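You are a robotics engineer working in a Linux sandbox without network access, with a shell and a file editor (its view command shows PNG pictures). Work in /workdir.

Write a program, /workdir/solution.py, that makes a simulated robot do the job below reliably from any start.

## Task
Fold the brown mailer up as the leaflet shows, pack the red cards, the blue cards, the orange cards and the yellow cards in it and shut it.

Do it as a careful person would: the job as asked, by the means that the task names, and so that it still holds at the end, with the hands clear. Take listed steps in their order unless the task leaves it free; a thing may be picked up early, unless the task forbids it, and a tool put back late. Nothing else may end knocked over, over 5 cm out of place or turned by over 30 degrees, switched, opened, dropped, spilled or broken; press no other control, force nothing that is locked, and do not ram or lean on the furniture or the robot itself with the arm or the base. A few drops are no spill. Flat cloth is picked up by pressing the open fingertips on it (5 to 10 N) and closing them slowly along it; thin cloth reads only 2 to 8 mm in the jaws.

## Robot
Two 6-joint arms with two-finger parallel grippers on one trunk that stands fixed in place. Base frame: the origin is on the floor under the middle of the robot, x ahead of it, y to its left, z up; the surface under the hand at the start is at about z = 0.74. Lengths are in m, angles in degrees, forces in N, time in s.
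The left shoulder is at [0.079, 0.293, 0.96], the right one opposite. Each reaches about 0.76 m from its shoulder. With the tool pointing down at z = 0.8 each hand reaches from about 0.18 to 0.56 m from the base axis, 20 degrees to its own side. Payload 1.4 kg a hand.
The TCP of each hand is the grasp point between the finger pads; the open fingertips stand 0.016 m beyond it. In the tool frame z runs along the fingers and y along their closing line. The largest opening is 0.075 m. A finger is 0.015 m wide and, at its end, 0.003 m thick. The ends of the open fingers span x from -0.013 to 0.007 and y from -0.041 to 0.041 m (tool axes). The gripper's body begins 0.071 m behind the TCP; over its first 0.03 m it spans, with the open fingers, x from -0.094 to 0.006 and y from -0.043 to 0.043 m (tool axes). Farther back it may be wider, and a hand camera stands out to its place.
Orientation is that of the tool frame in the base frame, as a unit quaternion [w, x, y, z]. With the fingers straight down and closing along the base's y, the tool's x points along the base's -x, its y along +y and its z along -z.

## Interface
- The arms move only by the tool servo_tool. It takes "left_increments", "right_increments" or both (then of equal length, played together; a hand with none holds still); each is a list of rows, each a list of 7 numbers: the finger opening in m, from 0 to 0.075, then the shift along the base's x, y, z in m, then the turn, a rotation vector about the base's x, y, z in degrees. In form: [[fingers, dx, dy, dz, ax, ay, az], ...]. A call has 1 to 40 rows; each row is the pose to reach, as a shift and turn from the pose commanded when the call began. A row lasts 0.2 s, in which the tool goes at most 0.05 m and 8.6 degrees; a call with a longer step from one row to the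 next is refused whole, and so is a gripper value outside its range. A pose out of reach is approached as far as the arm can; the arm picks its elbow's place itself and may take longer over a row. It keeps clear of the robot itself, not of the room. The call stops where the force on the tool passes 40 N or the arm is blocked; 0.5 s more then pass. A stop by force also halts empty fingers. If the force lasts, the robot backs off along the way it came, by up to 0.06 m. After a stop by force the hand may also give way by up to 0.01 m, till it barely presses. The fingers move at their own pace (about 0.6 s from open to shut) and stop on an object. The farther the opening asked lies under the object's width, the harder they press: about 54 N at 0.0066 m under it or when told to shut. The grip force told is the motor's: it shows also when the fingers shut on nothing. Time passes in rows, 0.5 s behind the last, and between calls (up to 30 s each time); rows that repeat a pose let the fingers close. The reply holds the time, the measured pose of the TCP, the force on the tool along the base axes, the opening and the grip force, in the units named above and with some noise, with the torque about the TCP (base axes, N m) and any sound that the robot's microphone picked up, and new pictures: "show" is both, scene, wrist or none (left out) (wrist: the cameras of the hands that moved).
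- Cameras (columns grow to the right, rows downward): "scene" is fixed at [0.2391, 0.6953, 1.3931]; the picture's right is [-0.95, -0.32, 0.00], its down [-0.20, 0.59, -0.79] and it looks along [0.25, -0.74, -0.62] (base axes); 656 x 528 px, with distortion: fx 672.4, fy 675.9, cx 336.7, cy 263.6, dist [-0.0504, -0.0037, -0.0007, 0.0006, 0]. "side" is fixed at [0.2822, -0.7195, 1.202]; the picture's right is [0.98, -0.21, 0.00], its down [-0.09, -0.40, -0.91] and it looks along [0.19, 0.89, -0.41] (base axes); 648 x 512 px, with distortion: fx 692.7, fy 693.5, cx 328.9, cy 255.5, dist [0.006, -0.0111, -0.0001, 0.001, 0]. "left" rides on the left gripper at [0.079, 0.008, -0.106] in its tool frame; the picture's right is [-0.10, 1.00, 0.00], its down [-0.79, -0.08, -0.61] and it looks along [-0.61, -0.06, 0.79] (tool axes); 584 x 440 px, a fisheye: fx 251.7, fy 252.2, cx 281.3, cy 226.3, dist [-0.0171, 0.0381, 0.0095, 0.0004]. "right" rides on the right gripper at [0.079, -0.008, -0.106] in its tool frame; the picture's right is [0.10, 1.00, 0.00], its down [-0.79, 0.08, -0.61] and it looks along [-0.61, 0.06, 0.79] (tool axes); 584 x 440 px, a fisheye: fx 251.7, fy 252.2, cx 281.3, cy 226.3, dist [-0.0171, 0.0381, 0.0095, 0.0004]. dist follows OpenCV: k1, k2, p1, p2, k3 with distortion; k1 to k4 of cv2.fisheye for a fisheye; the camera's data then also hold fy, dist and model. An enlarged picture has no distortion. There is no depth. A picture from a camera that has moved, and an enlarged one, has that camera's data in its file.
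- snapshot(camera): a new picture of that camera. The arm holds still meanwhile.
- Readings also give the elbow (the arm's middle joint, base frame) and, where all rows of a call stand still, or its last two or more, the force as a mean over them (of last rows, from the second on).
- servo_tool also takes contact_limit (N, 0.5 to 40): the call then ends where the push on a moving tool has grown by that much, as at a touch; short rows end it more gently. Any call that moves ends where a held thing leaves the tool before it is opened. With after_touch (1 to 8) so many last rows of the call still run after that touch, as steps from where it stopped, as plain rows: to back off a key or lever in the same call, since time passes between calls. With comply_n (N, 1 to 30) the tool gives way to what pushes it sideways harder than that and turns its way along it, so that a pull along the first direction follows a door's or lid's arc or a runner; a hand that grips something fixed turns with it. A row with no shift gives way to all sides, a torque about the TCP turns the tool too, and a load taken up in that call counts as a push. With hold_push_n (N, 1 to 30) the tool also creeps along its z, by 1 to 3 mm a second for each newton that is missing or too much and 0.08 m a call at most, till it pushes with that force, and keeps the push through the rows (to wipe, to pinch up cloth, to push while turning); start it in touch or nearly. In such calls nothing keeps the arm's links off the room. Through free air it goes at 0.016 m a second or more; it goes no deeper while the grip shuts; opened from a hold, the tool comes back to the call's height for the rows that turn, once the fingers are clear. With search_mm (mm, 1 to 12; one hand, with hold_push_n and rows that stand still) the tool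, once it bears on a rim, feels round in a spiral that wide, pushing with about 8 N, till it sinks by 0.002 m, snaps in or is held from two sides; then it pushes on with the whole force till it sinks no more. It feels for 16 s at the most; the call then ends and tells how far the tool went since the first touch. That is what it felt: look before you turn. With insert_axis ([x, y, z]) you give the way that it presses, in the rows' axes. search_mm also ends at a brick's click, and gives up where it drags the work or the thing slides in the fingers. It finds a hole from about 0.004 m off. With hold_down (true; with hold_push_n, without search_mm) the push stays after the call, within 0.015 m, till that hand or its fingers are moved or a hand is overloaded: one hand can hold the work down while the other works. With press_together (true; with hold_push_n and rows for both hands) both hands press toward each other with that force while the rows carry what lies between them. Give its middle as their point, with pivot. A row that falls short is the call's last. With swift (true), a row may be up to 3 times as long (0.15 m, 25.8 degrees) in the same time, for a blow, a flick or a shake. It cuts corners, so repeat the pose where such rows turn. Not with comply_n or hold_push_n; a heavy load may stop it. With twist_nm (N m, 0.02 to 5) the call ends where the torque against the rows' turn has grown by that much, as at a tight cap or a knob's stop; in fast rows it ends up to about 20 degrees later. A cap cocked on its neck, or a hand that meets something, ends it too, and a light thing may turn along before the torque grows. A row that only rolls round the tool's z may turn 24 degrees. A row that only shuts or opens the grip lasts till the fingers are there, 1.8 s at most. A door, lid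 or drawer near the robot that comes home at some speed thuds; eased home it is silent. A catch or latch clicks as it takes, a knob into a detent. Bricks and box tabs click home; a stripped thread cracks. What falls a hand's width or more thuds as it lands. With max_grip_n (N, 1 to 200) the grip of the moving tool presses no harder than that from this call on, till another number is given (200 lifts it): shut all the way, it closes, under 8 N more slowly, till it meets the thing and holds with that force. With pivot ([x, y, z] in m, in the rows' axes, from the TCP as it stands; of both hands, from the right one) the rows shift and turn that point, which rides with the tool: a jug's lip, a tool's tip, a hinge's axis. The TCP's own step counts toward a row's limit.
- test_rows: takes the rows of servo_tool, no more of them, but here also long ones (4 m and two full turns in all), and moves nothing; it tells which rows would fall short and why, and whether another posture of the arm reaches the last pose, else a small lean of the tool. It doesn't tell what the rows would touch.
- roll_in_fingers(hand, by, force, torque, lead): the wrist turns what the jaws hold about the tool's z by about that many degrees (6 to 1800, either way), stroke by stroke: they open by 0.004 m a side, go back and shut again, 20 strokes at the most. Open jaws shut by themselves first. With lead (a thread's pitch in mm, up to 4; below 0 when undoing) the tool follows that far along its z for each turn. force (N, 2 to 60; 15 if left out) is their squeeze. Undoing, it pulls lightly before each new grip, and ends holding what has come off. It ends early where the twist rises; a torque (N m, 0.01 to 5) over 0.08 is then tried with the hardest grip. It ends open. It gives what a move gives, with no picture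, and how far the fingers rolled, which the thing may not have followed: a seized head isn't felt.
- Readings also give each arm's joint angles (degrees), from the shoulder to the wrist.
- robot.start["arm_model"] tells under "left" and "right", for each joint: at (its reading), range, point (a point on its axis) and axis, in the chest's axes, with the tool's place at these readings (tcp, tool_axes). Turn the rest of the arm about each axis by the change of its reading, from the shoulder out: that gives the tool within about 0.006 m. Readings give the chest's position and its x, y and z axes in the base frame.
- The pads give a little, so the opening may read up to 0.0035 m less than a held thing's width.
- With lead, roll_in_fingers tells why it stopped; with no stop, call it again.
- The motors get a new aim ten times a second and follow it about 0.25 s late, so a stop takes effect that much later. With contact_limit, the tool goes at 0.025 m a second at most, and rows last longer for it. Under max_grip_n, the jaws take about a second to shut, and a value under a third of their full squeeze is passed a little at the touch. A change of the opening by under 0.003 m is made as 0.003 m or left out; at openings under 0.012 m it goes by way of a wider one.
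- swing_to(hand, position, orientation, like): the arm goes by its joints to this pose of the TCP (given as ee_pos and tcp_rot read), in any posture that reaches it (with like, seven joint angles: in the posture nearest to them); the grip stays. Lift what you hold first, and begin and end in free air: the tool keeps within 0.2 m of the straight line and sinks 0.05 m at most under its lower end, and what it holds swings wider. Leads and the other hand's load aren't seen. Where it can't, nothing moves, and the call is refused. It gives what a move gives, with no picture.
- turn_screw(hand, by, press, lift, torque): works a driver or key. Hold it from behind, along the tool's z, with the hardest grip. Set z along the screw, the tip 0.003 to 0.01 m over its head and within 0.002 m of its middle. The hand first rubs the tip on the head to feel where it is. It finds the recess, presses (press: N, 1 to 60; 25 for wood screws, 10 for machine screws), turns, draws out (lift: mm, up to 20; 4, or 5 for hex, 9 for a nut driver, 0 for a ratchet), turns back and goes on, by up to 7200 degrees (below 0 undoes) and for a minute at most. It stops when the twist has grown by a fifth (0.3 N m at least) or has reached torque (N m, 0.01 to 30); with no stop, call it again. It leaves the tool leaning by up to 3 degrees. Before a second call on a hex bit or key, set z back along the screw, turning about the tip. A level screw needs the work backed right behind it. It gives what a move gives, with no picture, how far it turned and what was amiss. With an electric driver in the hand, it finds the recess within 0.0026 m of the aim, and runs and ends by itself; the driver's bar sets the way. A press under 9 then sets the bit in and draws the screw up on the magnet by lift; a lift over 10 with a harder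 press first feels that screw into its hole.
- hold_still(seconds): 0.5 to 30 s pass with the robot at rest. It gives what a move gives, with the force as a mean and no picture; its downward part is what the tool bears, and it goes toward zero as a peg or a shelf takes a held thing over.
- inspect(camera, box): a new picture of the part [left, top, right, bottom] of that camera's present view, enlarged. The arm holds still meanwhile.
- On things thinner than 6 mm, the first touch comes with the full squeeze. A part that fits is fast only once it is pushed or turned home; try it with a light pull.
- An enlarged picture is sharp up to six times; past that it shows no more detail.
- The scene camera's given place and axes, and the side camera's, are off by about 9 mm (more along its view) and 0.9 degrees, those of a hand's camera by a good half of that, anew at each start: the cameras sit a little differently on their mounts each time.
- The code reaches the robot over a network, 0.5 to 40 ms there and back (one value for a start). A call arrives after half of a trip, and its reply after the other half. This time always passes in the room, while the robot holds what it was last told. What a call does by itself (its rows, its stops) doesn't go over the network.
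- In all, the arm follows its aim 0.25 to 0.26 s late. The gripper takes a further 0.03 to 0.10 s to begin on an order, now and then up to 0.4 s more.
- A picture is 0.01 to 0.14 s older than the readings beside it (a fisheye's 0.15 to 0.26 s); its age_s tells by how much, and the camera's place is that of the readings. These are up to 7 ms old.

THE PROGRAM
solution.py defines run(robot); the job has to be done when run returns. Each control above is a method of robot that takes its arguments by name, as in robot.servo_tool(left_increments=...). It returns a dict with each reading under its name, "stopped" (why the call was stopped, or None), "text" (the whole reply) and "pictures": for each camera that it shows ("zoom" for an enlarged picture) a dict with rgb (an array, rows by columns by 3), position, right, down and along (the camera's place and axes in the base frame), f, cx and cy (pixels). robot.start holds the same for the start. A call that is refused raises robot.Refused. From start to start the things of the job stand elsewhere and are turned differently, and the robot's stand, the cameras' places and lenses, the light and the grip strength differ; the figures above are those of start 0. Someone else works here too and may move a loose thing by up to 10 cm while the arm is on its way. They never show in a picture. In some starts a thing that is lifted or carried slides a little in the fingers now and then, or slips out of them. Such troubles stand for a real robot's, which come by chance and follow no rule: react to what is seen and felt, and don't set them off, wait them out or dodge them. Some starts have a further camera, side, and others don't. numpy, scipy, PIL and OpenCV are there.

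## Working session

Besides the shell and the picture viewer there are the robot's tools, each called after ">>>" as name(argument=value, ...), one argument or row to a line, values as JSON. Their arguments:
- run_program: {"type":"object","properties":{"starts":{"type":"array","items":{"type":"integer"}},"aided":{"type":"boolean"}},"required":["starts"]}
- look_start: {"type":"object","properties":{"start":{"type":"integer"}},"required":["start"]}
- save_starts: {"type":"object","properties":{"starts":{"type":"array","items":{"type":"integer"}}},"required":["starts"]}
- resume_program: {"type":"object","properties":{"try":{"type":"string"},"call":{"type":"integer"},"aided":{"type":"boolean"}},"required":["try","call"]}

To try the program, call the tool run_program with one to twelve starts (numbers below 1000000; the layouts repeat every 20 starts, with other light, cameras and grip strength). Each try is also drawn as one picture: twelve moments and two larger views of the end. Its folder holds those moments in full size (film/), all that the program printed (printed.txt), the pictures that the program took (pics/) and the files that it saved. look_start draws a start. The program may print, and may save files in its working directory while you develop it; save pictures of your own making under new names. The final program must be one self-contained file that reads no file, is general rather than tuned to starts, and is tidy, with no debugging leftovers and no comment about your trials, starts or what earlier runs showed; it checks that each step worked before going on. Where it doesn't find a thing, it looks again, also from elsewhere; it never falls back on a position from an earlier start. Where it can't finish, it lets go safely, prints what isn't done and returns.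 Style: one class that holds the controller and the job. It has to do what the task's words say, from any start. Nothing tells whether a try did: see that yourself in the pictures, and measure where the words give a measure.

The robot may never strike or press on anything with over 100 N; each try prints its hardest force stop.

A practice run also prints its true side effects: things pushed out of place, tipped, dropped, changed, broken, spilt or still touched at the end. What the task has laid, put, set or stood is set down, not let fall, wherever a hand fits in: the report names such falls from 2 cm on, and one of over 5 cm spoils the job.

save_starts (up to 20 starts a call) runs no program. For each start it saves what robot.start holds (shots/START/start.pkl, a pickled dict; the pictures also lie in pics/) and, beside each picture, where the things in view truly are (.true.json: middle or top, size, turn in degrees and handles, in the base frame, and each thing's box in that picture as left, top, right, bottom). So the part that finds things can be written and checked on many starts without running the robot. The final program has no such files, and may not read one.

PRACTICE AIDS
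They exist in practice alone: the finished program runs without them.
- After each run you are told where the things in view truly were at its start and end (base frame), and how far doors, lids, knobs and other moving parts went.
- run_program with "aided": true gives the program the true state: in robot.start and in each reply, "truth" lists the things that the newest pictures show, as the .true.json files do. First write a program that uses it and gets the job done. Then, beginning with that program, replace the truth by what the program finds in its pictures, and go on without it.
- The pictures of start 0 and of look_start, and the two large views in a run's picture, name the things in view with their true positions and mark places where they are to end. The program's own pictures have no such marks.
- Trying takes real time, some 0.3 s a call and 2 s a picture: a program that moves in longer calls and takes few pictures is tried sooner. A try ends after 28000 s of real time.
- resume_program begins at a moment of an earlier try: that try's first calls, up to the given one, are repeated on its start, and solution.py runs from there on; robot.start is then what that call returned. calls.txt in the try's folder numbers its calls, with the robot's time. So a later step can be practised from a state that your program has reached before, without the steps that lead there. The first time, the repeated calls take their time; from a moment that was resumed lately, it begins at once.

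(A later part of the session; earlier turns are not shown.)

>>> run_program(
  starts=[77,97,72,78,74,71,49,60,56,53,79,67],
  aided=true,
)

```text
start 77: the program ran to its end; ended at 1635 s after 951 calls; force stops 1, the hardest at 40 N; side effects: none; picture: runs/100_start77/film.png
truly, at the start (base frame, m): brown mailer middle [0.419, 0.044, 0.741], turned -65.0 degrees; red cards middle [0.534, 0.315, 0.749], turned -97.0 degrees; brown mailer inside top [0.422, 0.046, 0.743], turned -65.0 degrees; blue cards middle [0.6, -0.123, 0.749], turned -173.0 degrees; orange cards middle [0.699, 0.31, 0.749], turned 88.0 degrees; yellow cards middle [0.72, -0.112, 0.749], turned 175.0 degrees; pink ticket roll middle [0.338, -0.333, 0.755], turned -65.0 degrees; pink ticket roll middle [0.41, -0.332, 0.755], turned -15.0 degrees; pink ticket roll middle [0.334, -0.26, 0.755], turned -90.0 degrees; pink ticket roll middle [0.406, -0.258, 0.755], turned -40.0 degrees; pink ticket roll middle [0.472, -0.288, 0.755], turned 10.0 degrees; brown mailer left inner wall middle [0.341, 0.214, 0.741], turned to 0.0 degrees (shut 90.0, open 0.0); peg stand middle [0.597, -0.29, 0.767], turned -90.0 degrees; brown mailer left wall top middle [0.354, 0.185, 0.741], turned to 0.0 degrees (shut 90.0, open 0.0); brown mailer right front ear middle [0.385, -0.102, 0.741], turned to -0.0 degrees (shut 90.0, open 0.0)
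truly, at the end (base frame, m): brown mailer middle [0.39, 0.075, 0.741], turned -112.0 degrees; red cards middle [0.433, 0.093, 0.752], turned 157.0 degrees; brown mailer inside top [0.393, 0.073, 0.743], turned -112.0 degrees; blue cards middle [0.407, 0.029, 0.752], turned 158.0 degrees; orange cards middle [0.378, 0.115, 0.752], turned -23.0 degrees; yellow cards middle [0.352, 0.051, 0.752], turned 157.0 degrees; brown mailer left wall top middle [0.424, 0.158, 0.799], turned to 92.8 degrees (shut 90.0, open 0.0); brown mailer right wall top middle [0.355, -0.009, 0.799], turned to 93.4 degrees (shut 90.0, open 0.0); brown mailer left front ear middle [0.391, 0.172, 0.77], turned to 89.6 degrees (shut 90.0, open 0.0); brown mailer right back ear middle [0.388, -0.022, 0.769], turned to 89.6 degrees (shut 90.0, open 0.0); brown mailer right outer wall middle [0.354, -0.012, 0.771], turned to 89.5 degrees (shut 90.0, open 0.0); brown mailer left lid wing middle [0.42, 0.151, 0.776], turned to 89.5 degrees (shut 90.0, open 0.0); brown mailer left outer wall middle [0.425, 0.161, 0.771], turned to 89.5 degrees (shut 90.0, open 0.0); brown mailer left inner wall middle [0.422, 0.155, 0.771], turned to 86.5 degrees (shut 90.0, open 0.0); brown mailer right lid wing middle [0.359, 0.001, 0.776], turned to 96.0 degrees (shut 90.0, open 0.0); brown mailer right inner wall middle [0.357, -0.005, 0.771], turned to 85.9 degrees (shut 90.0, open 0.0)
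truly, parts that move: brown mailer left inner wall turns from 90 (shut) to 0 (open) degrees: 0 at the start, -0.1 to 108.8 on the way, 86.5 at the end; brown mailer left wall top turns from 90 (shut) to 0 (open) degrees: 0 at the start, 0 to 98.8 on the way, 92.8 at the end; brown mailer right front ear turns from 90 (shut) to 0 (open) degrees: -0 at the start, -17.5 to 158.4 on the way, 89.6 at the end; brown mailer left outer wall turns from 90 (shut) to 0 (open) degrees: 0 at the start, -0.1 to 90.4 on the way, 89.5 at the end; brown mailer left back ear turns from 90 (shut) to 0 (open) degrees: 0 at the start, -6.3 to 152.1 on the way, 89.6 at the end; brown mailer left front ear turns from 90 (shut) to 0 (open) degrees: -0 at the start, -17.5 to 149.7 on the way, 89.6 at the end; brown mailer left lid wing turns from 90 (shut) to 0 (open) degrees: 0 at the start, 0 to 158.3 on the way, 89.5 at the end; brown mailer back wall turns from 90 (shut) to 0 (open) degrees: -0 at the start, -0.1 to 137.8 on the way, 91 at the end
END call 951 t 1634

start 97: the program ran to its end; ended at 1655 s after 934 calls; force stops 1, the hardest at 40 N; side effects: none; picture: runs/100_start97/film.png
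truly, at the start (base frame, m): brown mailer middle [0.419, 0.044, 0.741], turned -65.0 degrees; red cards middle [0.534, 0.314, 0.749], turned -97.0 degrees; brown mailer inside top [0.422, 0.046, 0.743], turned -65.0 degrees; blue cards middle [0.6, -0.123, 0.749], turned -173.0 degrees; orange cards middle [0.699, 0.31, 0.749], turned 88.0 degrees; yellow cards middle [0.72, -0.112, 0.749], turned 175.0 degrees; brown mailer left inner wall middle [0.341, 0.214, 0.741], turned to 0.0 degrees (shut 90.0, open 0.0); brown mailer left wall top middle [0.354, 0.185, 0.741], turned to 0.0 degrees (shut 90.0, open 0.0); brown mailer left outer wall middle [0.367, 0.155, 0.741], turned to 0.0 degrees (shut 90.0, open 0.0); pink ticket roll middle [0.338, -0.333, 0.755], turned -65.0 degrees; brown mailer left front ear middle [0.286, 0.113, 0.741], turned to -0.0 degrees (shut 90.0, open 0.0); brown mailer left back ear middle [0.452, 0.19, 0.741], turned to 0.0 degrees (shut 90.0, open 0.0); pink ticket roll middle [0.41, -0.332, 0.755], turned -15.0 degrees; pink ticket roll middle [0.334, -0.26, 0.755], turned -90.0 degrees; pink ticket roll middle [0.406, -0.258, 0.755], turned -40.0 degrees; brown mailer front wall middle [0.335, 0.005, 0.741], turned to 0.0 degrees (shut 90.0, open 0.0)
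truly, at the end (base frame, m): brown mailer middle [0.322, 0.111, 0.742], turned -140.0 degrees; red cards middle [0.534, 0.314, 0.749], turned -97.0 degrees; brown mailer inside top [0.325, 0.108, 0.743], turned -140.0 degrees; blue cards middle [0.6, -0.123, 0.749], turned -173.0 degrees; orange cards middle [0.699, 0.31, 0.749], turned 88.0 degrees; yellow cards middle [0.72, -0.112, 0.749], turned 175.0 degrees; brown mailer tuck flap middle [0.445, -0.034, 0.855], turned to 70.6 degrees (shut 90.0, open 0.0); brown mailer left inner wall middle [0.413, 0.188, 0.82], turned to 44.7 degrees (shut 90.0, open 0.0); brown mailer left wall top middle [0.421, 0.195, 0.79], turned to 17.8 degrees (shut 90.0, open 0.0); brown mailer right lid wing middle [0.34, -0.036, 0.836], turned to 90.6 degrees (shut 90.0, open 0.0); brown mailer left outer wall middle [0.407, 0.183, 0.764], turned to 51.8 degrees (shut 90.0, open 0.0); brown mailer left front ear middle [0.36, 0.211, 0.779], turned to 82.7 degrees (shut 90.0, open 0.0); brown mailer lid middle [0.404, 0.014, 0.814], turned to -73.9 degrees (shut 90.0, open 0.0); brown mailer left back ear middle [0.415, 0.142, 0.77], turned to 88.2 degrees (shut 90.0, open 0.0); brown mailer left lid wing middle [0.465, 0.07, 0.836], turned to 89.7 degrees (shut 90.0, open 0.0); pink ticket roll middle [0.406, -0.258, 0.755], turned -40.0 degrees
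truly, parts that move: brown mailer left inner wall turns from 90 (shut) to 0 (open) degrees: 0 at the start, -0.1 to 81.5 on the way, 44.7 at the end; brown mailer left wall top turns from 90 (shut) to 0 (open) degrees: 0 at the start, -4.1 to 32.1 on the way, 17.8 at the end; brown mailer left outer wall turns from 90 (shut) to 0 (open) degrees: 0 at the start, -1.2 to 91.1 on the way, 51.8 at the end; brown mailer left front ear turns from 90 (shut) to 0 (open) degrees: -0 at the start, -19.1 to 162 on the way, 82.7 at the end; brown mailer left back ear turns from 90 (shut) to 0 (open) degrees: 0 at the start, -7.2 to 147.7 on the way, 88.2 at the end; brown mailer front wall turns from 90 (shut) to 0 (open) degrees: 0 at the start, 0 to 143.2 on the way, 62.5 at the end; brown mailer right front ear turns from 90 (shut) to 0 (open) degrees: -0 at the start, -19.1 to -0 on the way, -7.9 at the end; brown mailer left lid wing turns from 90 (shut) to 0 (open) degrees: 0 at the start, 0 to 157.5 on the way, 89.7 at the end
SETBACK 934 j.build_sides([LEFT]) the mailer is not to be seen
END call 934 t 1655

start 72: the program ran to its end; ended at 1530 s after 901 calls; force stops 0; side effects: none; picture: runs/100_start72/film.png
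truly, at the start (base frame, m): brown mailer middle [0.414, 0.023, 0.741], turned -80.0 degrees; red cards middle [0.702, 0.286, 0.749], turned -153.0 degrees; brown mailer inside top [0.418, 0.024, 0.743], turned -80.0 degrees; blue cards middle [0.578, -0.15, 0.749], turned -139.0 degrees; orange cards middle [0.571, 0.296, 0.749], turned 47.0 degrees; yellow cards middle [0.674, -0.137, 0.749], turned 44.0 degrees; pink ticket roll middle [0.338, -0.333, 0.755], turned -65.0 degrees; pink ticket roll middle [0.41, -0.332, 0.755], turned -15.0 degrees; pink ticket roll middle [0.334, -0.26, 0.755], turned -90.0 degrees; pink ticket roll middle [0.472, -0.288, 0.755], turned 10.0 degrees; pink ticket roll middle [0.406, -0.258, 0.755], turned -40.0 degrees; peg stand middle [0.597, -0.29, 0.767], turned -90.0 degrees; brown mailer right inner wall middle [0.445, -0.161, 0.741], turned to 0.0 degrees (shut 90.0, open 0.0); brown mailer left inner wall middle [0.383, 0.207, 0.741], turned to 0.0 degrees (shut 90.0, open 0.0); brown mailer right wall top middle [0.44, -0.129, 0.741], turned to 0.0 degrees (shut 90.0, open 0.0); brown mailer right front ear middle [0.343, -0.109, 0.741], turned to -0.0 degrees (shut 90.0, open 0.0)
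truly, at the end (base frame, m): brown mailer middle [0.398, 0.09, 0.741], turned -108.0 degrees; red cards middle [0.438, 0.117, 0.752], turned 162.0 degrees; brown mailer inside top [0.402, 0.089, 0.743], turned -108.0 degrees; blue cards middle [0.419, 0.048, 0.752], turned -18.0 degrees; orange cards middle [0.382, 0.128, 0.752], turned -19.0 degrees; yellow cards middle [0.362, 0.06, 0.752], turned 162.0 degrees; brown mailer right wall top middle [0.37, 0.005, 0.8], turned to 90.4 degrees (shut 90.0, open 0.0); brown mailer left wall top middle [0.427, 0.176, 0.799], turned to 92.7 degrees (shut 90.0, open 0.0); brown mailer left front ear middle [0.393, 0.187, 0.77], turned to 89.6 degrees (shut 90.0, open 0.0); brown mailer right back ear middle [0.403, -0.006, 0.769], turned to 89.6 degrees (shut 90.0, open 0.0); brown mailer right outer wall middle [0.369, 0.002, 0.771], turned to 89.5 degrees (shut 90.0, open 0.0); brown mailer right lid wing middle [0.372, 0.015, 0.776], turned to 95.2 degrees (shut 90.0, open 0.0); brown mailer right inner wall middle [0.371, 0.009, 0.771], turned to 88.8 degrees (shut 90.0, open 0.0); brown mailer left outer wall middle [0.428, 0.179, 0.771], turned to 89.5 degrees (shut 90.0, open 0.0); brown mailer left lid wing middle [0.424, 0.169, 0.776], turned to 89.8 degrees (shut 90.0, open 0.0); brown mailer left inner wall middle [0.426, 0.172, 0.771], turned to 86.6 degrees (shut 90.0, open 0.0)
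truly, parts that move: brown mailer right inner wall turns from 90 (shut) to 0 (open) degrees: 0 at the start, 0 to 110.5 on the way, 88.8 at the end; brown mailer left inner wall turns from 90 (shut) to 0 (open) degrees: 0 at the start, 0 to 99.9 on the way, 86.6 at the end; brown mailer right wall top turns from 90 (shut) to 0 (open) degrees: 0 at the start, 0 to 96.4 on the way, 90.4 at the end; brown mailer right front ear turns from 90 (shut) to 0 (open) degrees: -0 at the start, -12.1 to 151.9 on the way, 89.6 at the end; brown mailer left wall top turns from 90 (shut) to 0 (open) degrees: 0 at the start, -0.3 to 98.3 on the way, 92.7 at the end; brown mailer left outer wall turns from 90 (shut) to 0 (open) degrees: 0 at the start, -0.1 to 90.4 on the way, 89.5 at the end; brown mailer left front ear turns from 90 (shut) to 0 (open) degrees: -0 at the start, -12.1 to 148.5 on the way, 89.6 at the end; brown mailer left back ear turns from 90 (shut) to 0 (open) degrees: 0 at the start, -5.8 to 147.4 on the way, 89.6 at the end
END call 901 t 1524

start 78: the program ran to its end; ended at 1789 s after 1043 calls; force stops 1, the hardest at 225 N; side effects: none; picture: runs/100_start78/film.png
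truly, at the start (base frame, m): brown mailer middle [0.359, -0.143, 0.741], turned -91.0 degrees; red cards middle [0.512, 0.086, 0.749], turned 16.0 degrees; brown mailer inside top [0.363, -0.143, 0.743], turned -91.0 degrees; blue cards middle [0.488, -0.334, 0.749], turned -45.0 degrees; orange cards middle [0.655, 0.003, 0.749], turned 72.0 degrees; yellow cards middle [0.632, -0.323, 0.749], turned 176.0 degrees; brown mailer right wall top middle [0.358, -0.298, 0.741], turned to 0.0 degrees (shut 90.0, open 0.0); brown mailer right outer wall middle [0.358, -0.266, 0.741], turned to 0.0 degrees (shut 90.0, open 0.0); brown mailer right inner wall middle [0.357, -0.33, 0.741], turned to 0.0 degrees (shut 90.0, open 0.0); brown mailer right front ear middle [0.266, -0.261, 0.741], turned to -0.0 degrees (shut 90.0, open 0.0); brown mailer right back ear middle [0.45, -0.263, 0.741], turned to 0.0 degrees (shut 90.0, open 0.0); pink ticket roll middle [0.356, -0.458, 0.755], turned -40.0 degrees; pink ticket roll middle [0.284, -0.46, 0.755], turned -90.0 degrees; brown mailer front wall middle [0.266, -0.142, 0.741], turned to 0.0 degrees (shut 90.0, open 0.0); brown mailer back wall middle [0.452, -0.144, 0.741], turned to -0.0 degrees (shut 90.0, open 0.0); pink ticket roll middle [0.422, -0.488, 0.755], turned 10.0 degrees
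truly, at the end (base frame, m): brown mailer middle [0.407, -0.044, 0.741], turned -110.0 degrees; red cards middle [0.45, -0.016, 0.752], turned -21.0 degrees; brown mailer inside top [0.411, -0.045, 0.743], turned -110.0 degrees; blue cards middle [0.428, -0.088, 0.752], turned -20.0 degrees; orange cards middle [0.395, 0.0, 0.752], turned -20.0 degrees; yellow cards middle [0.371, -0.068, 0.752], turned 160.0 degrees; brown mailer right wall top middle [0.376, -0.129, 0.8], turned to 88.7 degrees (shut 90.0, open 0.0); brown mailer left wall top middle [0.438, 0.041, 0.799], turned to 91.6 degrees (shut 90.0, open 0.0); brown mailer left front ear middle [0.405, 0.053, 0.77], turned to 89.6 degrees (shut 90.0, open 0.0); brown mailer right back ear middle [0.409, -0.141, 0.769], turned to 89.6 degrees (shut 90.0, open 0.0); brown mailer right outer wall middle [0.375, -0.132, 0.771], turned to 89.5 degrees (shut 90.0, open 0.0); brown mailer right lid wing middle [0.38, -0.119, 0.776], turned to 95.2 degrees (shut 90.0, open 0.0); brown mailer right inner wall middle [0.378, -0.125, 0.771], turned to 90.5 degrees (shut 90.0, open 0.0); brown mailer left outer wall middle [0.44, 0.044, 0.771], turned to 89.5 degrees (shut 90.0, open 0.0); brown mailer left lid wing middle [0.435, 0.032, 0.776], turned to 92.4 degrees (shut 90.0, open 0.0); brown mailer left inner wall middle [0.437, 0.037, 0.771], turned to 87.7 degrees (shut 90.0, open 0.0)
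truly, parts that move: brown mailer right wall top turns from 90 (shut) to 0 (open) degrees: 0 at the start, -0.5 to 92 on the way, 88.7 at the end; brown mailer right outer wall turns from 90 (shut) to 0 (open) degrees: 0 at the start, -0.1 to 90 on the way, 89.5 at the end; brown mailer right inner wall turns from 90 (shut) to 0 (open) degrees: 0 at the start, -0.2 to 110.3 on the way, 90.5 at the end; brown mailer right front ear turns from 90 (shut) to 0 (open) degrees: -0 at the start, -9.8 to 153.5 on the way, 89.6 at the end; brown mailer right back ear turns from 90 (shut) to 0 (open) degrees: 0 at the start, -27.9 to 151.6 on the way, 89.6 at the end; brown mailer front wall turns from 90 (shut) to 0 (open) degrees: 0 at the start, -0.1 to 139.4 on the way, 89.4 at the end; brown mailer back wall turns from 90 (shut) to 0 (open) degrees: -0 at the start, -0.2 to 146.8 on the way, 90.6 at the end; brown mailer left inner wall turns from 90 (shut) to 0 (open) degrees: 0 at the start, 0 to 107.3 on the way, 87.7 at the end
END call 1043 t 1787

start 74: the program ran to its end; ended at 1476 s after 975 calls; force stops 0; side effects: none; picture: runs/100_start74/film.png
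truly, at the start (base frame, m): brown mailer middle [0.387, -0.012, 0.741], turned -91.0 degrees; red cards middle [0.493, 0.213, 0.749], turned 0.0 degrees; brown mailer inside top [0.391, -0.012, 0.743], turned -91.0 degrees; blue cards middle [0.595, -0.2, 0.749], turned 2.0 degrees; orange cards middle [0.585, 0.191, 0.749], turned 10.0 degrees; yellow cards middle [0.673, -0.243, 0.749], turned -17.0 degrees; pink ticket roll middle [0.288, -0.433, 0.755], turned -65.0 degrees; pink ticket roll middle [0.36, -0.432, 0.755], turned -15.0 degrees; pink ticket roll middle [0.422, -0.388, 0.755], turned 10.0 degrees; pink ticket roll middle [0.284, -0.36, 0.755], turned -90.0 degrees; pink ticket roll middle [0.356, -0.358, 0.755], turned -40.0 degrees; peg stand middle [0.547, -0.39, 0.767], turned -90.0 degrees; brown mailer right inner wall middle [0.384, -0.198, 0.741], turned to 0.0 degrees (shut 90.0, open 0.0); brown mailer left inner wall middle [0.391, 0.175, 0.741], turned to 0.0 degrees (shut 90.0, open 0.0); brown mailer left wall top middle [0.39, 0.143, 0.741], turned to 0.0 degrees (shut 90.0, open 0.0); brown mailer right wall top middle [0.385, -0.167, 0.741], turned to 0.0 degrees (shut 90.0, open 0.0)
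truly, at the end (base frame, m): brown mailer middle [0.41, -0.008, 0.741], turned -112.0 degrees; red cards middle [0.453, 0.013, 0.752], turned -22.0 degrees; brown mailer inside top [0.414, -0.009, 0.743], turned -112.0 degrees; blue cards middle [0.433, -0.057, 0.752], turned -22.0 degrees; orange cards middle [0.401, 0.039, 0.752], turned -22.0 degrees; yellow cards middle [0.37, -0.044, 0.752], turned -21.0 degrees; brown mailer left wall top middle [0.444, 0.076, 0.8], turned to 85.3 degrees (shut 90.0, open 0.0); brown mailer left front ear middle [0.41, 0.089, 0.769], turned to 89.6 degrees (shut 90.0, open 0.0); brown mailer left outer wall middle [0.445, 0.079, 0.771], turned to 89.5 degrees (shut 90.0, open 0.0); brown mailer left inner wall middle [0.442, 0.072, 0.772], turned to 93.9 degrees (shut 90.0, open 0.0); brown mailer left back ear middle [0.477, 0.062, 0.77], turned to 89.6 degrees (shut 90.0, open 0.0); brown mailer front wall middle [0.35, 0.016, 0.77], turned to 89.5 degrees (shut 90.0, open 0.0); brown mailer right lid wing middle [0.491, -0.128, 0.838], turned to 92.8 degrees (shut 90.0, open 0.0); brown mailer left lid wing middle [0.553, 0.026, 0.838], turned to 83.0 degrees (shut 90.0, open 0.0); brown mailer right wall top middle [0.376, -0.092, 0.799], turned to 92.5 degrees (shut 90.0, open 0.0); pink ticket roll middle [0.356, -0.358, 0.755], turned -40.0 degrees
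truly, parts that move: brown mailer right inner wall turns from 90 (shut) to 0 (open) degrees: 0 at the start, -0.1 to 110.3 on the way, 86.8 at the end; brown mailer left inner wall turns from 90 (shut) to 0 (open) degrees: 0 at the start, 0 to 109.6 on the way, 93.9 at the end; brown mailer left wall top turns from 90 (shut) to 0 (open) degrees: 0 at the start, 0 to 95 on the way, 85.3 at the end; brown mailer right wall top turns from 90 (shut) to 0 (open) degrees: 0 at the start, 0 to 97.8 on the way, 92.5 at the end; brown mailer left front ear turns from 90 (shut) to 0 (open) degrees: -0 at the start, -22.1 to 148.9 on the way, 89.6 at the end; brown mailer left outer wall turns from 90 (shut) to 0 (open) degrees: 0 at the start, -0.1 to 89.9 on the way, 89.5 at the end; brown mailer left back ear turns from 90 (shut) to 0 (open) degrees: 0 at the start, -4.3 to 148.8 on the way, 89.6 at the end; brown mailer back wall turns from 90 (shut) to 0 (open) degrees: -0 at the start, -0 to 136.7 on the way, 89.3 at the end
SETBACK 975 j.close_box() the lid does not stay up
END call 975 t 1472

start 71: the program ran to its end; ended at 1441 s after 857 calls; force stops 0; side effects: none; picture: runs/100_start71/film.png
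truly, at the start (base frame, m): brown mailer middle [0.397, 0.07, 0.741], turned -78.0 degrees; red cards middle [0.483, 0.323, 0.749], turned 120.0 degrees; brown mailer inside top [0.401, 0.071, 0.743], turned -78.0 degrees; blue cards middle [0.544, -0.142, 0.749], turned -18.0 degrees; orange cards middle [0.629, 0.314, 0.749], turned -76.0 degrees; yellow cards middle [0.688, -0.087, 0.749], turned 73.0 degrees; brown mailer left wall top middle [0.364, 0.221, 0.741], turned to 0.0 degrees (shut 90.0, open 0.0); brown mailer left inner wall middle [0.357, 0.253, 0.741], turned to 0.0 degrees (shut 90.0, open 0.0); brown mailer left outer wall middle [0.371, 0.19, 0.741], turned to 0.0 degrees (shut 90.0, open 0.0); pink ticket roll middle [0.338, -0.333, 0.755], turned -65.0 degrees; brown mailer left front ear middle [0.282, 0.166, 0.741], turned to -0.0 degrees (shut 90.0, open 0.0); pink ticket roll middle [0.41, -0.332, 0.755], turned -15.0 degrees; brown mailer left back ear middle [0.461, 0.206, 0.741], turned to 0.0 degrees (shut 90.0, open 0.0); pink ticket roll middle [0.334, -0.26, 0.755], turned -90.0 degrees; brown mailer front wall middle [0.306, 0.05, 0.741], turned to 0.0 degrees (shut 90.0, open 0.0); pink ticket roll middle [0.406, -0.258, 0.755], turned -40.0 degrees
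truly, at the end (base frame, m): brown mailer middle [0.406, 0.075, 0.741], turned -112.0 degrees; red cards middle [0.449, 0.093, 0.752], turned -23.0 degrees; brown mailer inside top [0.41, 0.074, 0.743], turned -112.0 degrees; blue cards middle [0.424, 0.03, 0.752], turned -23.0 degrees; orange cards middle [0.393, 0.117, 0.752], turned 158.0 degrees; yellow cards middle [0.369, 0.05, 0.752], turned 157.0 degrees; brown mailer left wall top middle [0.441, 0.159, 0.799], turned to 91.8 degrees (shut 90.0, open 0.0); brown mailer right wall top middle [0.372, -0.008, 0.799], turned to 93.5 degrees (shut 90.0, open 0.0); brown mailer left front ear middle [0.408, 0.172, 0.77], turned to 89.6 degrees (shut 90.0, open 0.0); brown mailer right back ear middle [0.405, -0.021, 0.769], turned to 89.6 degrees (shut 90.0, open 0.0); brown mailer left lid wing middle [0.437, 0.151, 0.776], turned to 89.8 degrees (shut 90.0, open 0.0); brown mailer left outer wall middle [0.442, 0.162, 0.771], turned to 89.5 degrees (shut 90.0, open 0.0); brown mailer right outer wall middle [0.371, -0.011, 0.771], turned to 89.5 degrees (shut 90.0, open 0.0); brown mailer left inner wall middle [0.439, 0.155, 0.771], turned to 87.4 degrees (shut 90.0, open 0.0); brown mailer right lid wing middle [0.376, 0.001, 0.776], turned to 94.2 degrees (shut 90.0, open 0.0); brown mailer right inner wall middle [0.374, -0.004, 0.771], turned to 85.8 degrees (shut 90.0, open 0.0)
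truly, parts that move: brown mailer left wall top turns from 90 (shut) to 0 (open) degrees: 0 at the start, 0 to 98.1 on the way, 91.8 at the end; brown mailer left inner wall turns from 90 (shut) to 0 (open) degrees: 0 at the start, -0.1 to 108.8 on the way, 87.4 at the end; brown mailer left outer wall turns from 90 (shut) to 0 (open) degrees: 0 at the start, -0.1 to 90.3 on the way, 89.5 at the end; brown mailer left front ear turns from 90 (shut) to 0 (open) degrees: -0 at the start, -25 to 150.9 on the way, 89.6 at the end; brown mailer left back ear turns from 90 (shut) to 0 (open) degrees: 0 at the start, -5 to 147.5 on the way, 89.6 at the end; brown mailer front wall turns from 90 (shut) to 0 (open) degrees: 0 at the start, 0 to 145.2 on the way, 89.4 at the end; brown mailer right front ear turns from 90 (shut) to 0 (open) degrees: -0 at the start, -25 to 154.6 on the way, 89.6 at the end; brown mailer back wall turns from 90 (shut) to 0 (open) degrees: -0 at the start, -0.1 to 137.1 on the way, 90.8 at the end
END call 857 t 1436

start 49: the program ran to its end; ended at 1675 s after 1015 calls; force stops 0; side effects: none; picture: runs/100_start49/film.png
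truly, at the start (base frame, m): brown mailer middle [0.263, -0.031, 0.741], turned -76.0 degrees; red cards middle [0.623, 0.177, 0.749], turned -34.0 degrees; brown mailer inside top [0.267, -0.03, 0.743], turned -76.0 degrees; blue cards middle [0.399, -0.23, 0.749], turned 0.0 degrees; orange cards middle [0.44, 0.196, 0.749], turned -88.0 degrees; yellow cards middle [0.471, -0.219, 0.749], turned -176.0 degrees; brown mailer right outer wall middle [0.293, -0.15, 0.741], turned to 0.0 degrees (shut 90.0, open 0.0); brown mailer right wall top middle [0.301, -0.181, 0.741], turned to 0.0 degrees (shut 90.0, open 0.0); brown mailer right back ear middle [0.381, -0.124, 0.741], turned to 0.0 degrees (shut 90.0, open 0.0); brown mailer right inner wall middle [0.309, -0.212, 0.741], turned to 0.0 degrees (shut 90.0, open 0.0); brown mailer right front ear middle [0.203, -0.168, 0.741], turned to -0.0 degrees (shut 90.0, open 0.0); brown mailer back wall middle [0.354, -0.008, 0.741], turned to -0.0 degrees (shut 90.0, open 0.0); brown mailer front wall middle [0.174, -0.054, 0.741], turned to 0.0 degrees (shut 90.0, open 0.0); brown mailer right lid wing middle [0.469, -0.086, 0.741], turned to 0.0 degrees (shut 90.0, open 0.0); brown mailer lid middle [0.442, 0.014, 0.741], turned to -0.0 degrees (shut 90.0, open 0.0); brown mailer left outer wall middle [0.234, 0.088, 0.741], turned to 0.0 degrees (shut 90.0, open 0.0)
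truly, at the end (base frame, m): brown mailer middle [0.39, -0.002, 0.741], turned -113.0 degrees; red cards middle [0.435, 0.02, 0.752], turned 156.0 degrees; brown mailer inside top [0.393, -0.003, 0.743], turned -113.0 degrees; blue cards middle [0.408, -0.049, 0.752], turned -22.0 degrees; orange cards middle [0.38, 0.041, 0.752], turned 156.0 degrees; yellow cards middle [0.356, -0.024, 0.752], turned 159.0 degrees; brown mailer right wall top middle [0.354, -0.085, 0.799], turned to 92.0 degrees (shut 90.0, open 0.0); brown mailer left wall top middle [0.425, 0.081, 0.799], turned to 94.1 degrees (shut 90.0, open 0.0); brown mailer right back ear middle [0.386, -0.098, 0.769], turned to 89.6 degrees (shut 90.0, open 0.0); brown mailer right outer wall middle [0.353, -0.088, 0.771], turned to 89.5 degrees (shut 90.0, open 0.0); brown mailer right lid wing middle [0.358, -0.075, 0.776], turned to 95.2 degrees (shut 90.0, open 0.0); brown mailer right inner wall middle [0.356, -0.081, 0.771], turned to 87.3 degrees (shut 90.0, open 0.0); brown mailer left outer wall middle [0.426, 0.084, 0.771], turned to 89.5 degrees (shut 90.0, open 0.0); brown mailer left lid wing middle [0.421, 0.072, 0.776], turned to 95.1 degrees (shut 90.0, open 0.0); brown mailer left inner wall middle [0.423, 0.078, 0.77], turned to 85.2 degrees (shut 90.0, open 0.0); brown mailer left back ear middle [0.457, 0.067, 0.769], turned to 89.6 degrees (shut 90.0, open 0.0)
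truly, parts that move: brown mailer right outer wall turns from 90 (shut) to 0 (open) degrees: 0 at the start, -0.1 to 90 on the way, 89.5 at the end; brown mailer right wall top turns from 90 (shut) to 0 (open) degrees: 0 at the start, 0 to 98.1 on the way, 92 at the end; brown mailer right back ear turns from 90 (shut) to 0 (open) degrees: 0 at the start, -6.6 to 155 on the way, 89.6 at the end; brown mailer right inner wall turns from 90 (shut) to 0 (open) degrees: 0 at the start, 0 to 109.9 on the way, 87.3 at the end; brown mailer right front ear turns from 90 (shut) to 0 (open) degrees: -0 at the start, -23.2 to 158 on the way, 89.6 at the end; brown mailer back wall turns from 90 (shut) to 0 (open) degrees: -0 at the start, -0 to 137.9 on the way, 90.6 at the end; brown mailer front wall turns from 90 (shut) to 0 (open) degrees: 0 at the start, 0 to 144.5 on the way, 89.4 at the end; brown mailer right lid wing turns from 90 (shut) to 0 (open) degrees: 0 at the start, 0 to 159.5 on the way, 95.2 at the end
END call 1015 t 1674

start 60: the program ran to its end; ended at 1569 s after 940 calls; force stops 0; side effects: none; picture: runs/100_start60/film.png
truly, at the start (base frame, m): brown mailer middle [0.287, -0.014, 0.741], turned -67.0 degrees; red cards middle [0.475, 0.251, 0.749], turned -137.0 degrees; brown mailer inside top [0.291, -0.013, 0.743], turned -67.0 degrees; blue cards middle [0.504, -0.171, 0.749], turned 118.0 degrees; orange cards middle [0.603, 0.17, 0.749], turned -82.0 degrees; yellow cards middle [0.604, -0.085, 0.749], turned 10.0 degrees; brown mailer right wall top middle [0.348, -0.157, 0.741], turned to 0.0 degrees (shut 90.0, open 0.0); brown mailer right inner wall middle [0.361, -0.186, 0.741], turned to 0.0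 degrees (shut 90.0, open 0.0); brown mailer right outer wall middle [0.336, -0.127, 0.741], turned to 0.0 degrees (shut 90.0, open 0.0); brown mailer right back ear middle [0.418, -0.087, 0.741], turned to 0.0 degrees (shut 90.0, open 0.0); brown mailer right front ear middle [0.25, -0.159, 0.741], turned to -0.0 degrees (shut 90.0, open 0.0); pink ticket roll middle [0.306, -0.308, 0.755], turned -40.0 degrees; pink ticket roll middle [0.372, -0.338, 0.755], turned 10.0 degrees; pink ticket roll middle [0.234, -0.31, 0.755], turned -90.0 degrees; brown mailer back wall middle [0.373, 0.022, 0.741], turned to -0.0 degrees (shut 90.0, open 0.0); brown mailer right lid wing middle [0.499, -0.036, 0.741], turned to 0.0 degrees (shut 90.0, open 0.0)
truly, at the end (base frame, m): brown mailer middle [0.396, 0.042, 0.741], turned -112.0 degrees; red cards middle [0.44, 0.063, 0.752], turned 158.0 degrees; brown mailer inside top [0.4, 0.041, 0.743], turned -112.0 degrees; blue cards middle [0.413, -0.001, 0.752], turned 158.0 degrees; orange cards middle [0.385, 0.084, 0.752], turned 158.0 degrees; yellow cards middle [0.359, 0.021, 0.752], turned -22.0 degrees; brown mailer right wall top middle [0.363, -0.042, 0.799], turned to 92.3 degrees (shut 90.0, open 0.0); brown mailer left wall top middle [0.43, 0.126, 0.799], turned to 92.1 degrees (shut 90.0, open 0.0); brown mailer right back ear middle [0.396, -0.054, 0.769], turned to 89.6 degrees (shut 90.0, open 0.0); brown mailer right outer wall middle [0.362, -0.045, 0.771], turned to 89.5 degrees (shut 90.0, open 0.0); brown mailer left front ear middle [0.397, 0.139, 0.77], turned to 89.6 degrees (shut 90.0, open 0.0); brown mailer right lid wing middle [0.367, -0.032, 0.776], turned to 95.5 degrees (shut 90.0, open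 0.0); brown mailer right inner wall middle [0.364, -0.038, 0.771], turned to 87.0 degrees (shut 90.0, open 0.0); brown mailer left outer wall middle [0.431, 0.129, 0.771], turned to 89.5 degrees (shut 90.0, open 0.0); brown mailer right front ear middle [0.33, -0.028, 0.77], turned to 89.6 degrees (shut 90.0, open 0.0); brown mailer left lid wing middle [0.427, 0.118, 0.776], turned to 89.9 degrees (shut 90.0, open 0.0)
truly, parts that move: brown mailer right wall top turns from 90 (shut) to 0 (open) degrees: 0 at the start, -0.5 to 96.4 on the way, 92.3 at the end; brown mailer right inner wall turns from 90 (shut) to 0 (open) degrees: 0 at the start, -0.2 to 110.1 on the way, 87 at the end; brown mailer right outer wall turns from 90 (shut) to 0 (open) degrees: 0 at the start, -0.1 to 90.1 on the way, 89.5 at the end; brown mailer right back ear turns from 90 (shut) to 0 (open) degrees: 0 at the start, -7.8 to 156.1 on the way, 89.6 at the end; brown mailer right front ear turns from 90 (shut) to 0 (open) degrees: -0 at the start, -18.4 to 159.2 on the way, 89.6 at the end; brown mailer back wall turns from 90 (shut) to 0 (open) degrees: -0 at the start, -0 to 138.5 on the way, 90.6 at the end; brown mailer right lid wing turns from 90 (shut) to 0 (open) degrees: 0 at the start, 0 to 160.7 on the way, 95.5 at the end; brown mailer left inner wall turns from 90 (shut) to 0 (open) degrees: 0 at the start, 0 to 99.7 on the way, 87.2 at the end
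END call 940 t 1568

start 56: the program ran to its end; ended at 1448 s after 853 calls; force stops 0; side effects: none; picture: runs/100_start56/film.png
truly, at the start (base frame, m): brown mailer middle [0.299, -0.017, 0.741], turned -74.0 degrees; red cards middle [0.415, 0.184, 0.749], turned 104.0 degrees; brown mailer inside top [0.303, -0.015, 0.743], turned -74.0 degrees; blue cards middle [0.43, -0.307, 0.749], turned -112.0 degrees; orange cards middle [0.685, 0.132, 0.749], turned 140.0 degrees; yellow cards middle [0.593, -0.16, 0.749], turned 129.0 degrees; brown mailer right outer wall middle [0.333, -0.134, 0.741], turned to 0.0 degrees (shut 90.0, open 0.0); brown mailer left back ear middle [0.355, 0.123, 0.741], turned to 0.0 degrees (shut 90.0, open 0.0); brown mailer right wall top middle [0.342, -0.165, 0.741], turned to 0.0 degrees (shut 90.0, open 0.0); brown mailer left outer wall middle [0.265, 0.101, 0.741], turned to 0.0 degrees (shut 90.0, open 0.0); brown mailer right front ear middle [0.244, -0.156, 0.741], turned to -0.0 degrees (shut 90.0, open 0.0); brown mailer left wall top middle [0.256, 0.132, 0.741], turned to 0.0 degrees (shut 90.0, open 0.0); brown mailer right inner wall middle [0.351, -0.196, 0.741], turned to 0.0 degrees (shut 90.0, open 0.0); brown mailer back wall middle [0.389, 0.009, 0.741], turned to -0.0 degrees (shut 90.0, open 0.0); brown mailer left inner wall middle [0.248, 0.163, 0.741], turned to 0.0 degrees (shut 90.0, open 0.0); brown mailer right back ear middle [0.42, -0.105, 0.741], turned to 0.0 degrees (shut 90.0, open 0.0)
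truly, at the end (base frame, m): brown mailer middle [0.397, -0.05, 0.741], turned -111.0 degrees; red cards middle [0.44, -0.028, 0.752], turned -19.0 degrees; brown mailer inside top [0.401, -0.052, 0.743], turned -111.0 degrees; blue cards middle [0.415, -0.094, 0.752], turned -20.0 degrees; orange cards middle [0.384, -0.006, 0.752], turned -21.0 degrees; yellow cards middle [0.36, -0.073, 0.752], turned 159.0 degrees; brown mailer right wall top middle [0.365, -0.135, 0.799], turned to 93.4 degrees (shut 90.0, open 0.0); brown mailer left wall top middle [0.429, 0.034, 0.799], turned to 91.5 degrees (shut 90.0, open 0.0); brown mailer left front ear middle [0.396, 0.047, 0.77], turned to 89.6 degrees (shut 90.0, open 0.0); brown mailer right back ear middle [0.398, -0.147, 0.769], turned to 89.6 degrees (shut 90.0, open 0.0); brown mailer right outer wall middle [0.364, -0.138, 0.771], turned to 89.5 degrees (shut 90.0, open 0.0); brown mailer right lid wing middle [0.369, -0.126, 0.776], turned to 94.0 degrees (shut 90.0, open 0.0); brown mailer right inner wall middle [0.367, -0.131, 0.771], turned to 85.9 degrees (shut 90.0, open 0.0); brown mailer left outer wall middle [0.43, 0.037, 0.771], turned to 89.5 degrees (shut 90.0, open 0.0); brown mailer left lid wing middle [0.426, 0.026, 0.776], turned to 89.8 degrees (shut 90.0, open 0.0); brown mailer left inner wall middle [0.428, 0.03, 0.771], turned to 87.8 degrees (shut 90.0, open 0.0)
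truly, parts that move: brown mailer right outer wall turns from 90 (shut) to 0 (open) degrees: 0 at the start, -0.1 to 90 on the way, 89.5 at the end; brown mailer left back ear turns from 90 (shut) to 0 (open) degrees: 0 at the start, -4.9 to 148.4 on the way, 89.6 at the end; brown mailer right wall top turns from 90 (shut) to 0 (open) degrees: 0 at the start, -0.5 to 94.7 on the way, 93.4 at the end; brown mailer left outer wall turns from 90 (shut) to 0 (open) degrees: 0 at the start, -0.1 to 90.4 on the way, 89.5 at the end; brown mailer right front ear turns from 90 (shut) to 0 (open) degrees: -0 at the start, -17.1 to 160.7 on the way, 89.6 at the end; brown mailer left wall top turns from 90 (shut) to 0 (open) degrees: 0 at the start, -0.4 to 97.5 on the way, 91.5 at the end; brown mailer right inner wall turns from 90 (shut) to 0 (open) degrees: 0 at the start, 0 to 109.7 on the way, 85.9 at the end; brown mailer back wall turns from 90 (shut) to 0 (open) degrees: -0 at the start, -0 to 137 on the way, 90.6 at the end
END call 853 t 1443

start 53: the program ran to its end; ended at 1449 s after 873 calls; force stops 0; side effects: none; picture: runs/100_start53/film.png
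truly, at the start (base frame, m): brown mailer middle [0.257, 0.038, 0.741], turned -88.0 degrees; red cards middle [0.448, 0.262, 0.749], turned 26.0 degrees; brown mailer inside top [0.261, 0.039, 0.743], turned -88.0 degrees; blue cards middle [0.54, -0.14, 0.749], turned -15.0 degrees; orange cards middle [0.552, 0.206, 0.749], turned 173.0 degrees; yellow cards middle [0.422, -0.175, 0.749], turned 21.0 degrees; brown mailer left back ear middle [0.344, 0.16, 0.741], turned to 0.0 degrees (shut 90.0, open 0.0); brown mailer left lid wing middle [0.439, 0.149, 0.741], turned to 0.0 degrees (shut 90.0, open 0.0); brown mailer left wall top middle [0.251, 0.193, 0.741], turned to 0.0 degrees (shut 90.0, open 0.0); brown mailer left outer wall middle [0.252, 0.161, 0.741], turned to 0.0 degrees (shut 90.0, open 0.0); brown mailer left inner wall middle [0.25, 0.225, 0.741], turned to 0.0 degrees (shut 90.0, open 0.0); pink ticket roll middle [0.26, -0.382, 0.755], turned -15.0 degrees; brown mailer back wall middle [0.35, 0.042, 0.741], turned to -0.0 degrees (shut 90.0, open 0.0); pink ticket roll middle [0.322, -0.338, 0.755], turned 10.0 degrees; brown mailer lid middle [0.442, 0.046, 0.741], turned to -0.0 degrees (shut 90.0, open 0.0); peg stand middle [0.447, -0.34, 0.767], turned -90.0 degrees
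truly, at the end (base frame, m): brown mailer middle [0.399, 0.042, 0.741], turned -112.0 degrees; red cards middle [0.441, 0.062, 0.752], turned -23.0 degrees; brown mailer inside top [0.403, 0.041, 0.743], turned -112.0 degrees; blue cards middle [0.418, -0.002, 0.752], turned -23.0 degrees; orange cards middle [0.39, 0.084, 0.752], turned 157.0 degrees; yellow cards middle [0.364, 0.02, 0.752], turned -22.0 degrees; brown mailer right wall top middle [0.365, -0.041, 0.799], turned to 91.8 degrees (shut 90.0, open 0.0); brown mailer left wall top middle [0.433, 0.126, 0.799], turned to 92.1 degrees (shut 90.0, open 0.0); brown mailer right back ear middle [0.398, -0.054, 0.769], turned to 89.6 degrees (shut 90.0, open 0.0); brown mailer left front ear middle [0.4, 0.139, 0.77], turned to 89.6 degrees (shut 90.0, open 0.0); brown mailer right outer wall middle [0.364, -0.044, 0.771], turned to 89.5 degrees (shut 90.0, open 0.0); brown mailer right lid wing middle [0.369, -0.032, 0.776], turned to 94.9 degrees (shut 90.0, open 0.0); brown mailer right inner wall middle [0.367, -0.038, 0.771], turned to 87.5 degrees (shut 90.0, open 0.0); brown mailer left outer wall middle [0.435, 0.129, 0.771], turned to 89.5 degrees (shut 90.0, open 0.0); brown mailer left lid wing middle [0.43, 0.118, 0.776], turned to 89.9 degrees (shut 90.0, open 0.0); brown mailer left inner wall middle [0.432, 0.122, 0.771], turned to 87.2 degrees (shut 90.0, open 0.0)
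truly, parts that move: brown mailer left back ear turns from 90 (shut) to 0 (open) degrees: 0 at the start, -8.6 to 152 on the way, 89.6 at the end; brown mailer left lid wing turns from 90 (shut) to 0 (open) degrees: 0 at the start, 0 to 158 on the way, 89.9 at the end; brown mailer left wall top turns from 90 (shut) to 0 (open) degrees: 0 at the start, 0 to 98.1 on the way, 92.1 at the end; brown mailer left outer wall turns from 90 (shut) to 0 (open) degrees: 0 at the start, -0.1 to 90.4 on the way, 89.5 at the end; brown mailer left inner wall turns from 90 (shut) to 0 (open) degrees: 0 at the start, 0 to 107.9 on the way, 87.2 at the end; brown mailer back wall turns from 90 (shut) to 0 (open) degrees: -0 at the start, -0 to 138.9 on the way, 90.8 at the end; brown mailer lid turns from 90 (shut) to 0 (open) degrees: -0 at the start, -126.1 to 91.3 on the way, 91.3 at the end; brown mailer right inner wall turns from 90 (shut) to 0 (open) degrees: 0 at the start, 0 to 109.9 on the way, 87.5 at the end
END call 873 t 1443

start 79: the program ran to its end; ended at 1489 s after 885 calls; force stops 0; side effects: none; picture: runs/100_start79/film.png
truly, at the start (base frame, m): brown mailer middle [0.326, 0.06, 0.741], turned -113.0 degrees; red cards middle [0.569, 0.188, 0.749], turned -108.0 degrees; brown mailer inside top [0.33, 0.059, 0.743], turned -113.0 degrees; blue cards middle [0.342, -0.214, 0.749], turned -77.0 degrees; orange cards middle [0.705, 0.225, 0.749], turned -75.0 degrees; yellow cards middle [0.568, -0.185, 0.749], turned -153.0 degrees; brown mailer left outer wall middle [0.375, 0.173, 0.741], turned to 0.0 degrees (shut 90.0, open 0.0); brown mailer left wall top middle [0.388, 0.202, 0.741], turned to 0.0 degrees (shut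 90.0, open 0.0); brown mailer left inner wall middle [0.401, 0.232, 0.741], turned to 0.0 degrees (shut 90.0, open 0.0); brown mailer left front ear middle [0.289, 0.205, 0.741], turned to -0.0 degrees (shut 90.0, open 0.0); brown mailer left back ear middle [0.458, 0.132, 0.741], turned to 0.0 degrees (shut 90.0, open 0.0); brown mailer front wall middle [0.241, 0.097, 0.741], turned to 0.0 degrees (shut 90.0, open 0.0); brown mailer back wall middle [0.412, 0.023, 0.741], turned to -0.0 degrees (shut 90.0, open 0.0); brown mailer right inner wall middle [0.252, -0.111, 0.741], turned to 0.0 degrees (shut 90.0, open 0.0); brown mailer right wall top middle [0.265, -0.082, 0.741], turned to 0.0 degrees (shut 90.0, open 0.0); brown mailer right outer wall middle [0.278, -0.052, 0.741], turned to 0.0 degrees (shut 90.0, open 0.0)
truly, at the end (base frame, m): brown mailer middle [0.403, 0.043, 0.741], turned -111.0 degrees; red cards middle [0.447, 0.065, 0.752], turned 160.0 degrees; brown mailer inside top [0.407, 0.042, 0.743], turned -111.0 degrees; blue cards middle [0.424, -0.004, 0.752], turned -20.0 degrees; orange cards middle [0.391, 0.086, 0.752], turned 159.0 degrees; yellow cards middle [0.367, 0.013, 0.752], turned 162.0 degrees; brown mailer right wall top middle [0.371, -0.041, 0.799], turned to 93.5 degrees (shut 90.0, open 0.0); brown mailer left wall top middle [0.436, 0.127, 0.799], turned to 92.7 degrees (shut 90.0, open 0.0); brown mailer left front ear middle [0.402, 0.14, 0.77], turned to 89.6 degrees (shut 90.0, open 0.0); brown mailer right back ear middle [0.403, -0.054, 0.769], turned to 89.6 degrees (shut 90.0, open 0.0); brown mailer right outer wall middle [0.369, -0.044, 0.771], turned to 89.5 degrees (shut 90.0, open 0.0); brown mailer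 right lid wing middle [0.374, -0.032, 0.776], turned to 95.3 degrees (shut 90.0, open 0.0); brown mailer right inner wall middle [0.372, -0.038, 0.771], turned to 85.8 degrees (shut 90.0, open 0.0); brown mailer left outer wall middle [0.437, 0.13, 0.771], turned to 89.5 degrees (shut 90.0, open 0.0); brown mailer left lid wing middle [0.433, 0.12, 0.776], turned to 89.5 degrees (shut 90.0, open 0.0); brown mailer left inner wall middle [0.434, 0.124, 0.771], turned to 86.6 degrees (shut 90.0, open 0.0)
truly, parts that move: brown mailer left outer wall turns from 90 (shut) to 0 (open) degrees: 0 at the start, -0.1 to 90.4 on the way, 89.5 at the end; brown mailer left wall top turns from 90 (shut) to 0 (open) degrees: 0 at the start, -0.5 to 98 on the way, 92.7 at the end; brown mailer left inner wall turns from 90 (shut) to 0 (open) degrees: 0 at the start, -0.1 to 107.7 on the way, 86.6 at the end; brown mailer left front ear turns from 90 (shut) to 0 (open) degrees: -0 at the start, -25 to 146.6 on the way, 89.6 at the end; brown mailer left back ear turns from 90 (shut) to 0 (open) degrees: 0 at the start, -8.8 to 149.5 on the way, 89.6 at the end; brown mailer front wall turns from 90 (shut) to 0 (open) degrees: 0 at the start, 0 to 145.2 on the way, 89.4 at the end; brown mailer back wall turns from 90 (shut) to 0 (open) degrees: -0 at the start, -0 to 139 on the way, 90.7 at the end; brown mailer right inner wall turns from 90 (shut) to 0 (open) degrees: 0 at the start, -0.1 to 110.4 on the way, 85.8 at the end
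END call 885 t 1483

start 67: the program ran to its end; ended at 1477 s after 862 calls; force stops 0; side effects: none; picture: runs/100_start67/film.png
truly, at the start (base frame, m): brown mailer middle [0.251, -0.001, 0.741], turned -96.0 degrees; red cards middle [0.397, 0.191, 0.749], turned 131.0 degrees; brown mailer inside top [0.255, -0.002, 0.743], turned -96.0 degrees; blue cards middle [0.539, -0.239, 0.749], turned 11.0 degrees; orange cards middle [0.536, 0.184, 0.749], turned -150.0 degrees; yellow cards middle [0.403, -0.216, 0.749], turned -94.0 degrees; pink ticket roll middle [0.26, -0.432, 0.755], turned -15.0 degrees; pink ticket roll middle [0.322, -0.388, 0.755], turned 10.0 degrees; pink ticket roll middle [0.188, -0.433, 0.755], turned -65.0 degrees; pink ticket roll middle [0.256, -0.358, 0.755], turned -40.0 degrees; peg stand middle [0.447, -0.39, 0.767], turned -90.0 degrees; pink ticket roll middle [0.184, -0.36, 0.755], turned -90.0 degrees; brown mailer left inner wall middle [0.269, 0.184, 0.741], turned to 0.0 degrees (shut 90.0, open 0.0); brown mailer left wall top middle [0.266, 0.153, 0.741], turned to 0.0 degrees (shut 90.0, open 0.0); brown mailer right inner wall middle [0.233, -0.187, 0.741], turned to 0.0 degrees (shut 90.0, open 0.0); brown mailer left outer wall middle [0.263, 0.12, 0.741], turned to 0.0 degrees (shut 90.0, open 0.0)
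truly, at the end (base frame, m): brown mailer middle [0.396, -0.009, 0.741], turned -109.0 degrees; red cards middle [0.44, 0.019, 0.752], turned -20.0 degrees; brown mailer inside top [0.4, -0.01, 0.743], turned -109.0 degrees; blue cards middle [0.418, -0.055, 0.752], turned -17.0 degrees; orange cards middle [0.381, 0.033, 0.752], turned 161.0 degrees; yellow cards middle [0.363, -0.034, 0.752], turned -18.0 degrees; brown mailer right wall top middle [0.366, -0.094, 0.8], turned to 88.8 degrees (shut 90.0, open 0.0); brown mailer left wall top middle [0.426, 0.076, 0.799], turned to 92.0 degrees (shut 90.0, open 0.0); brown mailer right back ear middle [0.399, -0.106, 0.769], turned to 89.6 degrees (shut 90.0, open 0.0); brown mailer right outer wall middle [0.365, -0.097, 0.771], turned to 89.5 degrees (shut 90.0, open 0.0); brown mailer left front ear middle [0.392, 0.088, 0.77], turned to 89.6 degrees (shut 90.0, open 0.0); brown mailer right lid wing middle [0.369, -0.085, 0.776], turned to 94.7 degrees (shut 90.0, open 0.0); brown mailer right inner wall middle [0.367, -0.091, 0.771], turned to 90.5 degrees (shut 90.0, open 0.0); brown mailer left outer wall middle [0.427, 0.079, 0.771], turned to 89.5 degrees (shut 90.0, open 0.0); brown mailer left lid wing middle [0.423, 0.068, 0.776], turned to 90.1 degrees (shut 90.0, open 0.0); brown mailer left inner wall middle [0.424, 0.072, 0.771], turned to 87.3 degrees (shut 90.0, open 0.0)
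truly, parts that move: brown mailer left inner wall turns from 90 (shut) to 0 (open) degrees: 0 at the start, 0 to 99.4 on the way, 87.3 at the end; brown mailer left wall top turns from 90 (shut) to 0 (open) degrees: 0 at the start, 0 to 95.1 on the way, 92 at the end; brown mailer right inner wall turns from 90 (shut) to 0 (open) degrees: 0 at the start, 0 to 110.4 on the way, 90.5 at the end; brown mailer left outer wall turns from 90 (shut) to 0 (open) degrees: 0 at the start, -0.1 to 90.4 on the way, 89.5 at the end; brown mailer right wall top turns from 90 (shut) to 0 (open) degrees: 0 at the start, 0 to 96.6 on the way, 88.8 at the end; brown mailer right back ear turns from 90 (shut) to 0 (open) degrees: 0 at the start, -7.1 to 158.6 on the way, 89.6 at the end; brown mailer left back ear turns from 90 (shut) to 0 (open) degrees: 0 at the start, -7.1 to 153.3 on the way, 89.6 at the end; brown mailer left lid wing turns from 90 (shut) to 0 (open) degrees: 0 at the start, 0 to 157.6 on the way, 90.1 at the end
END call 862 t 1476
```

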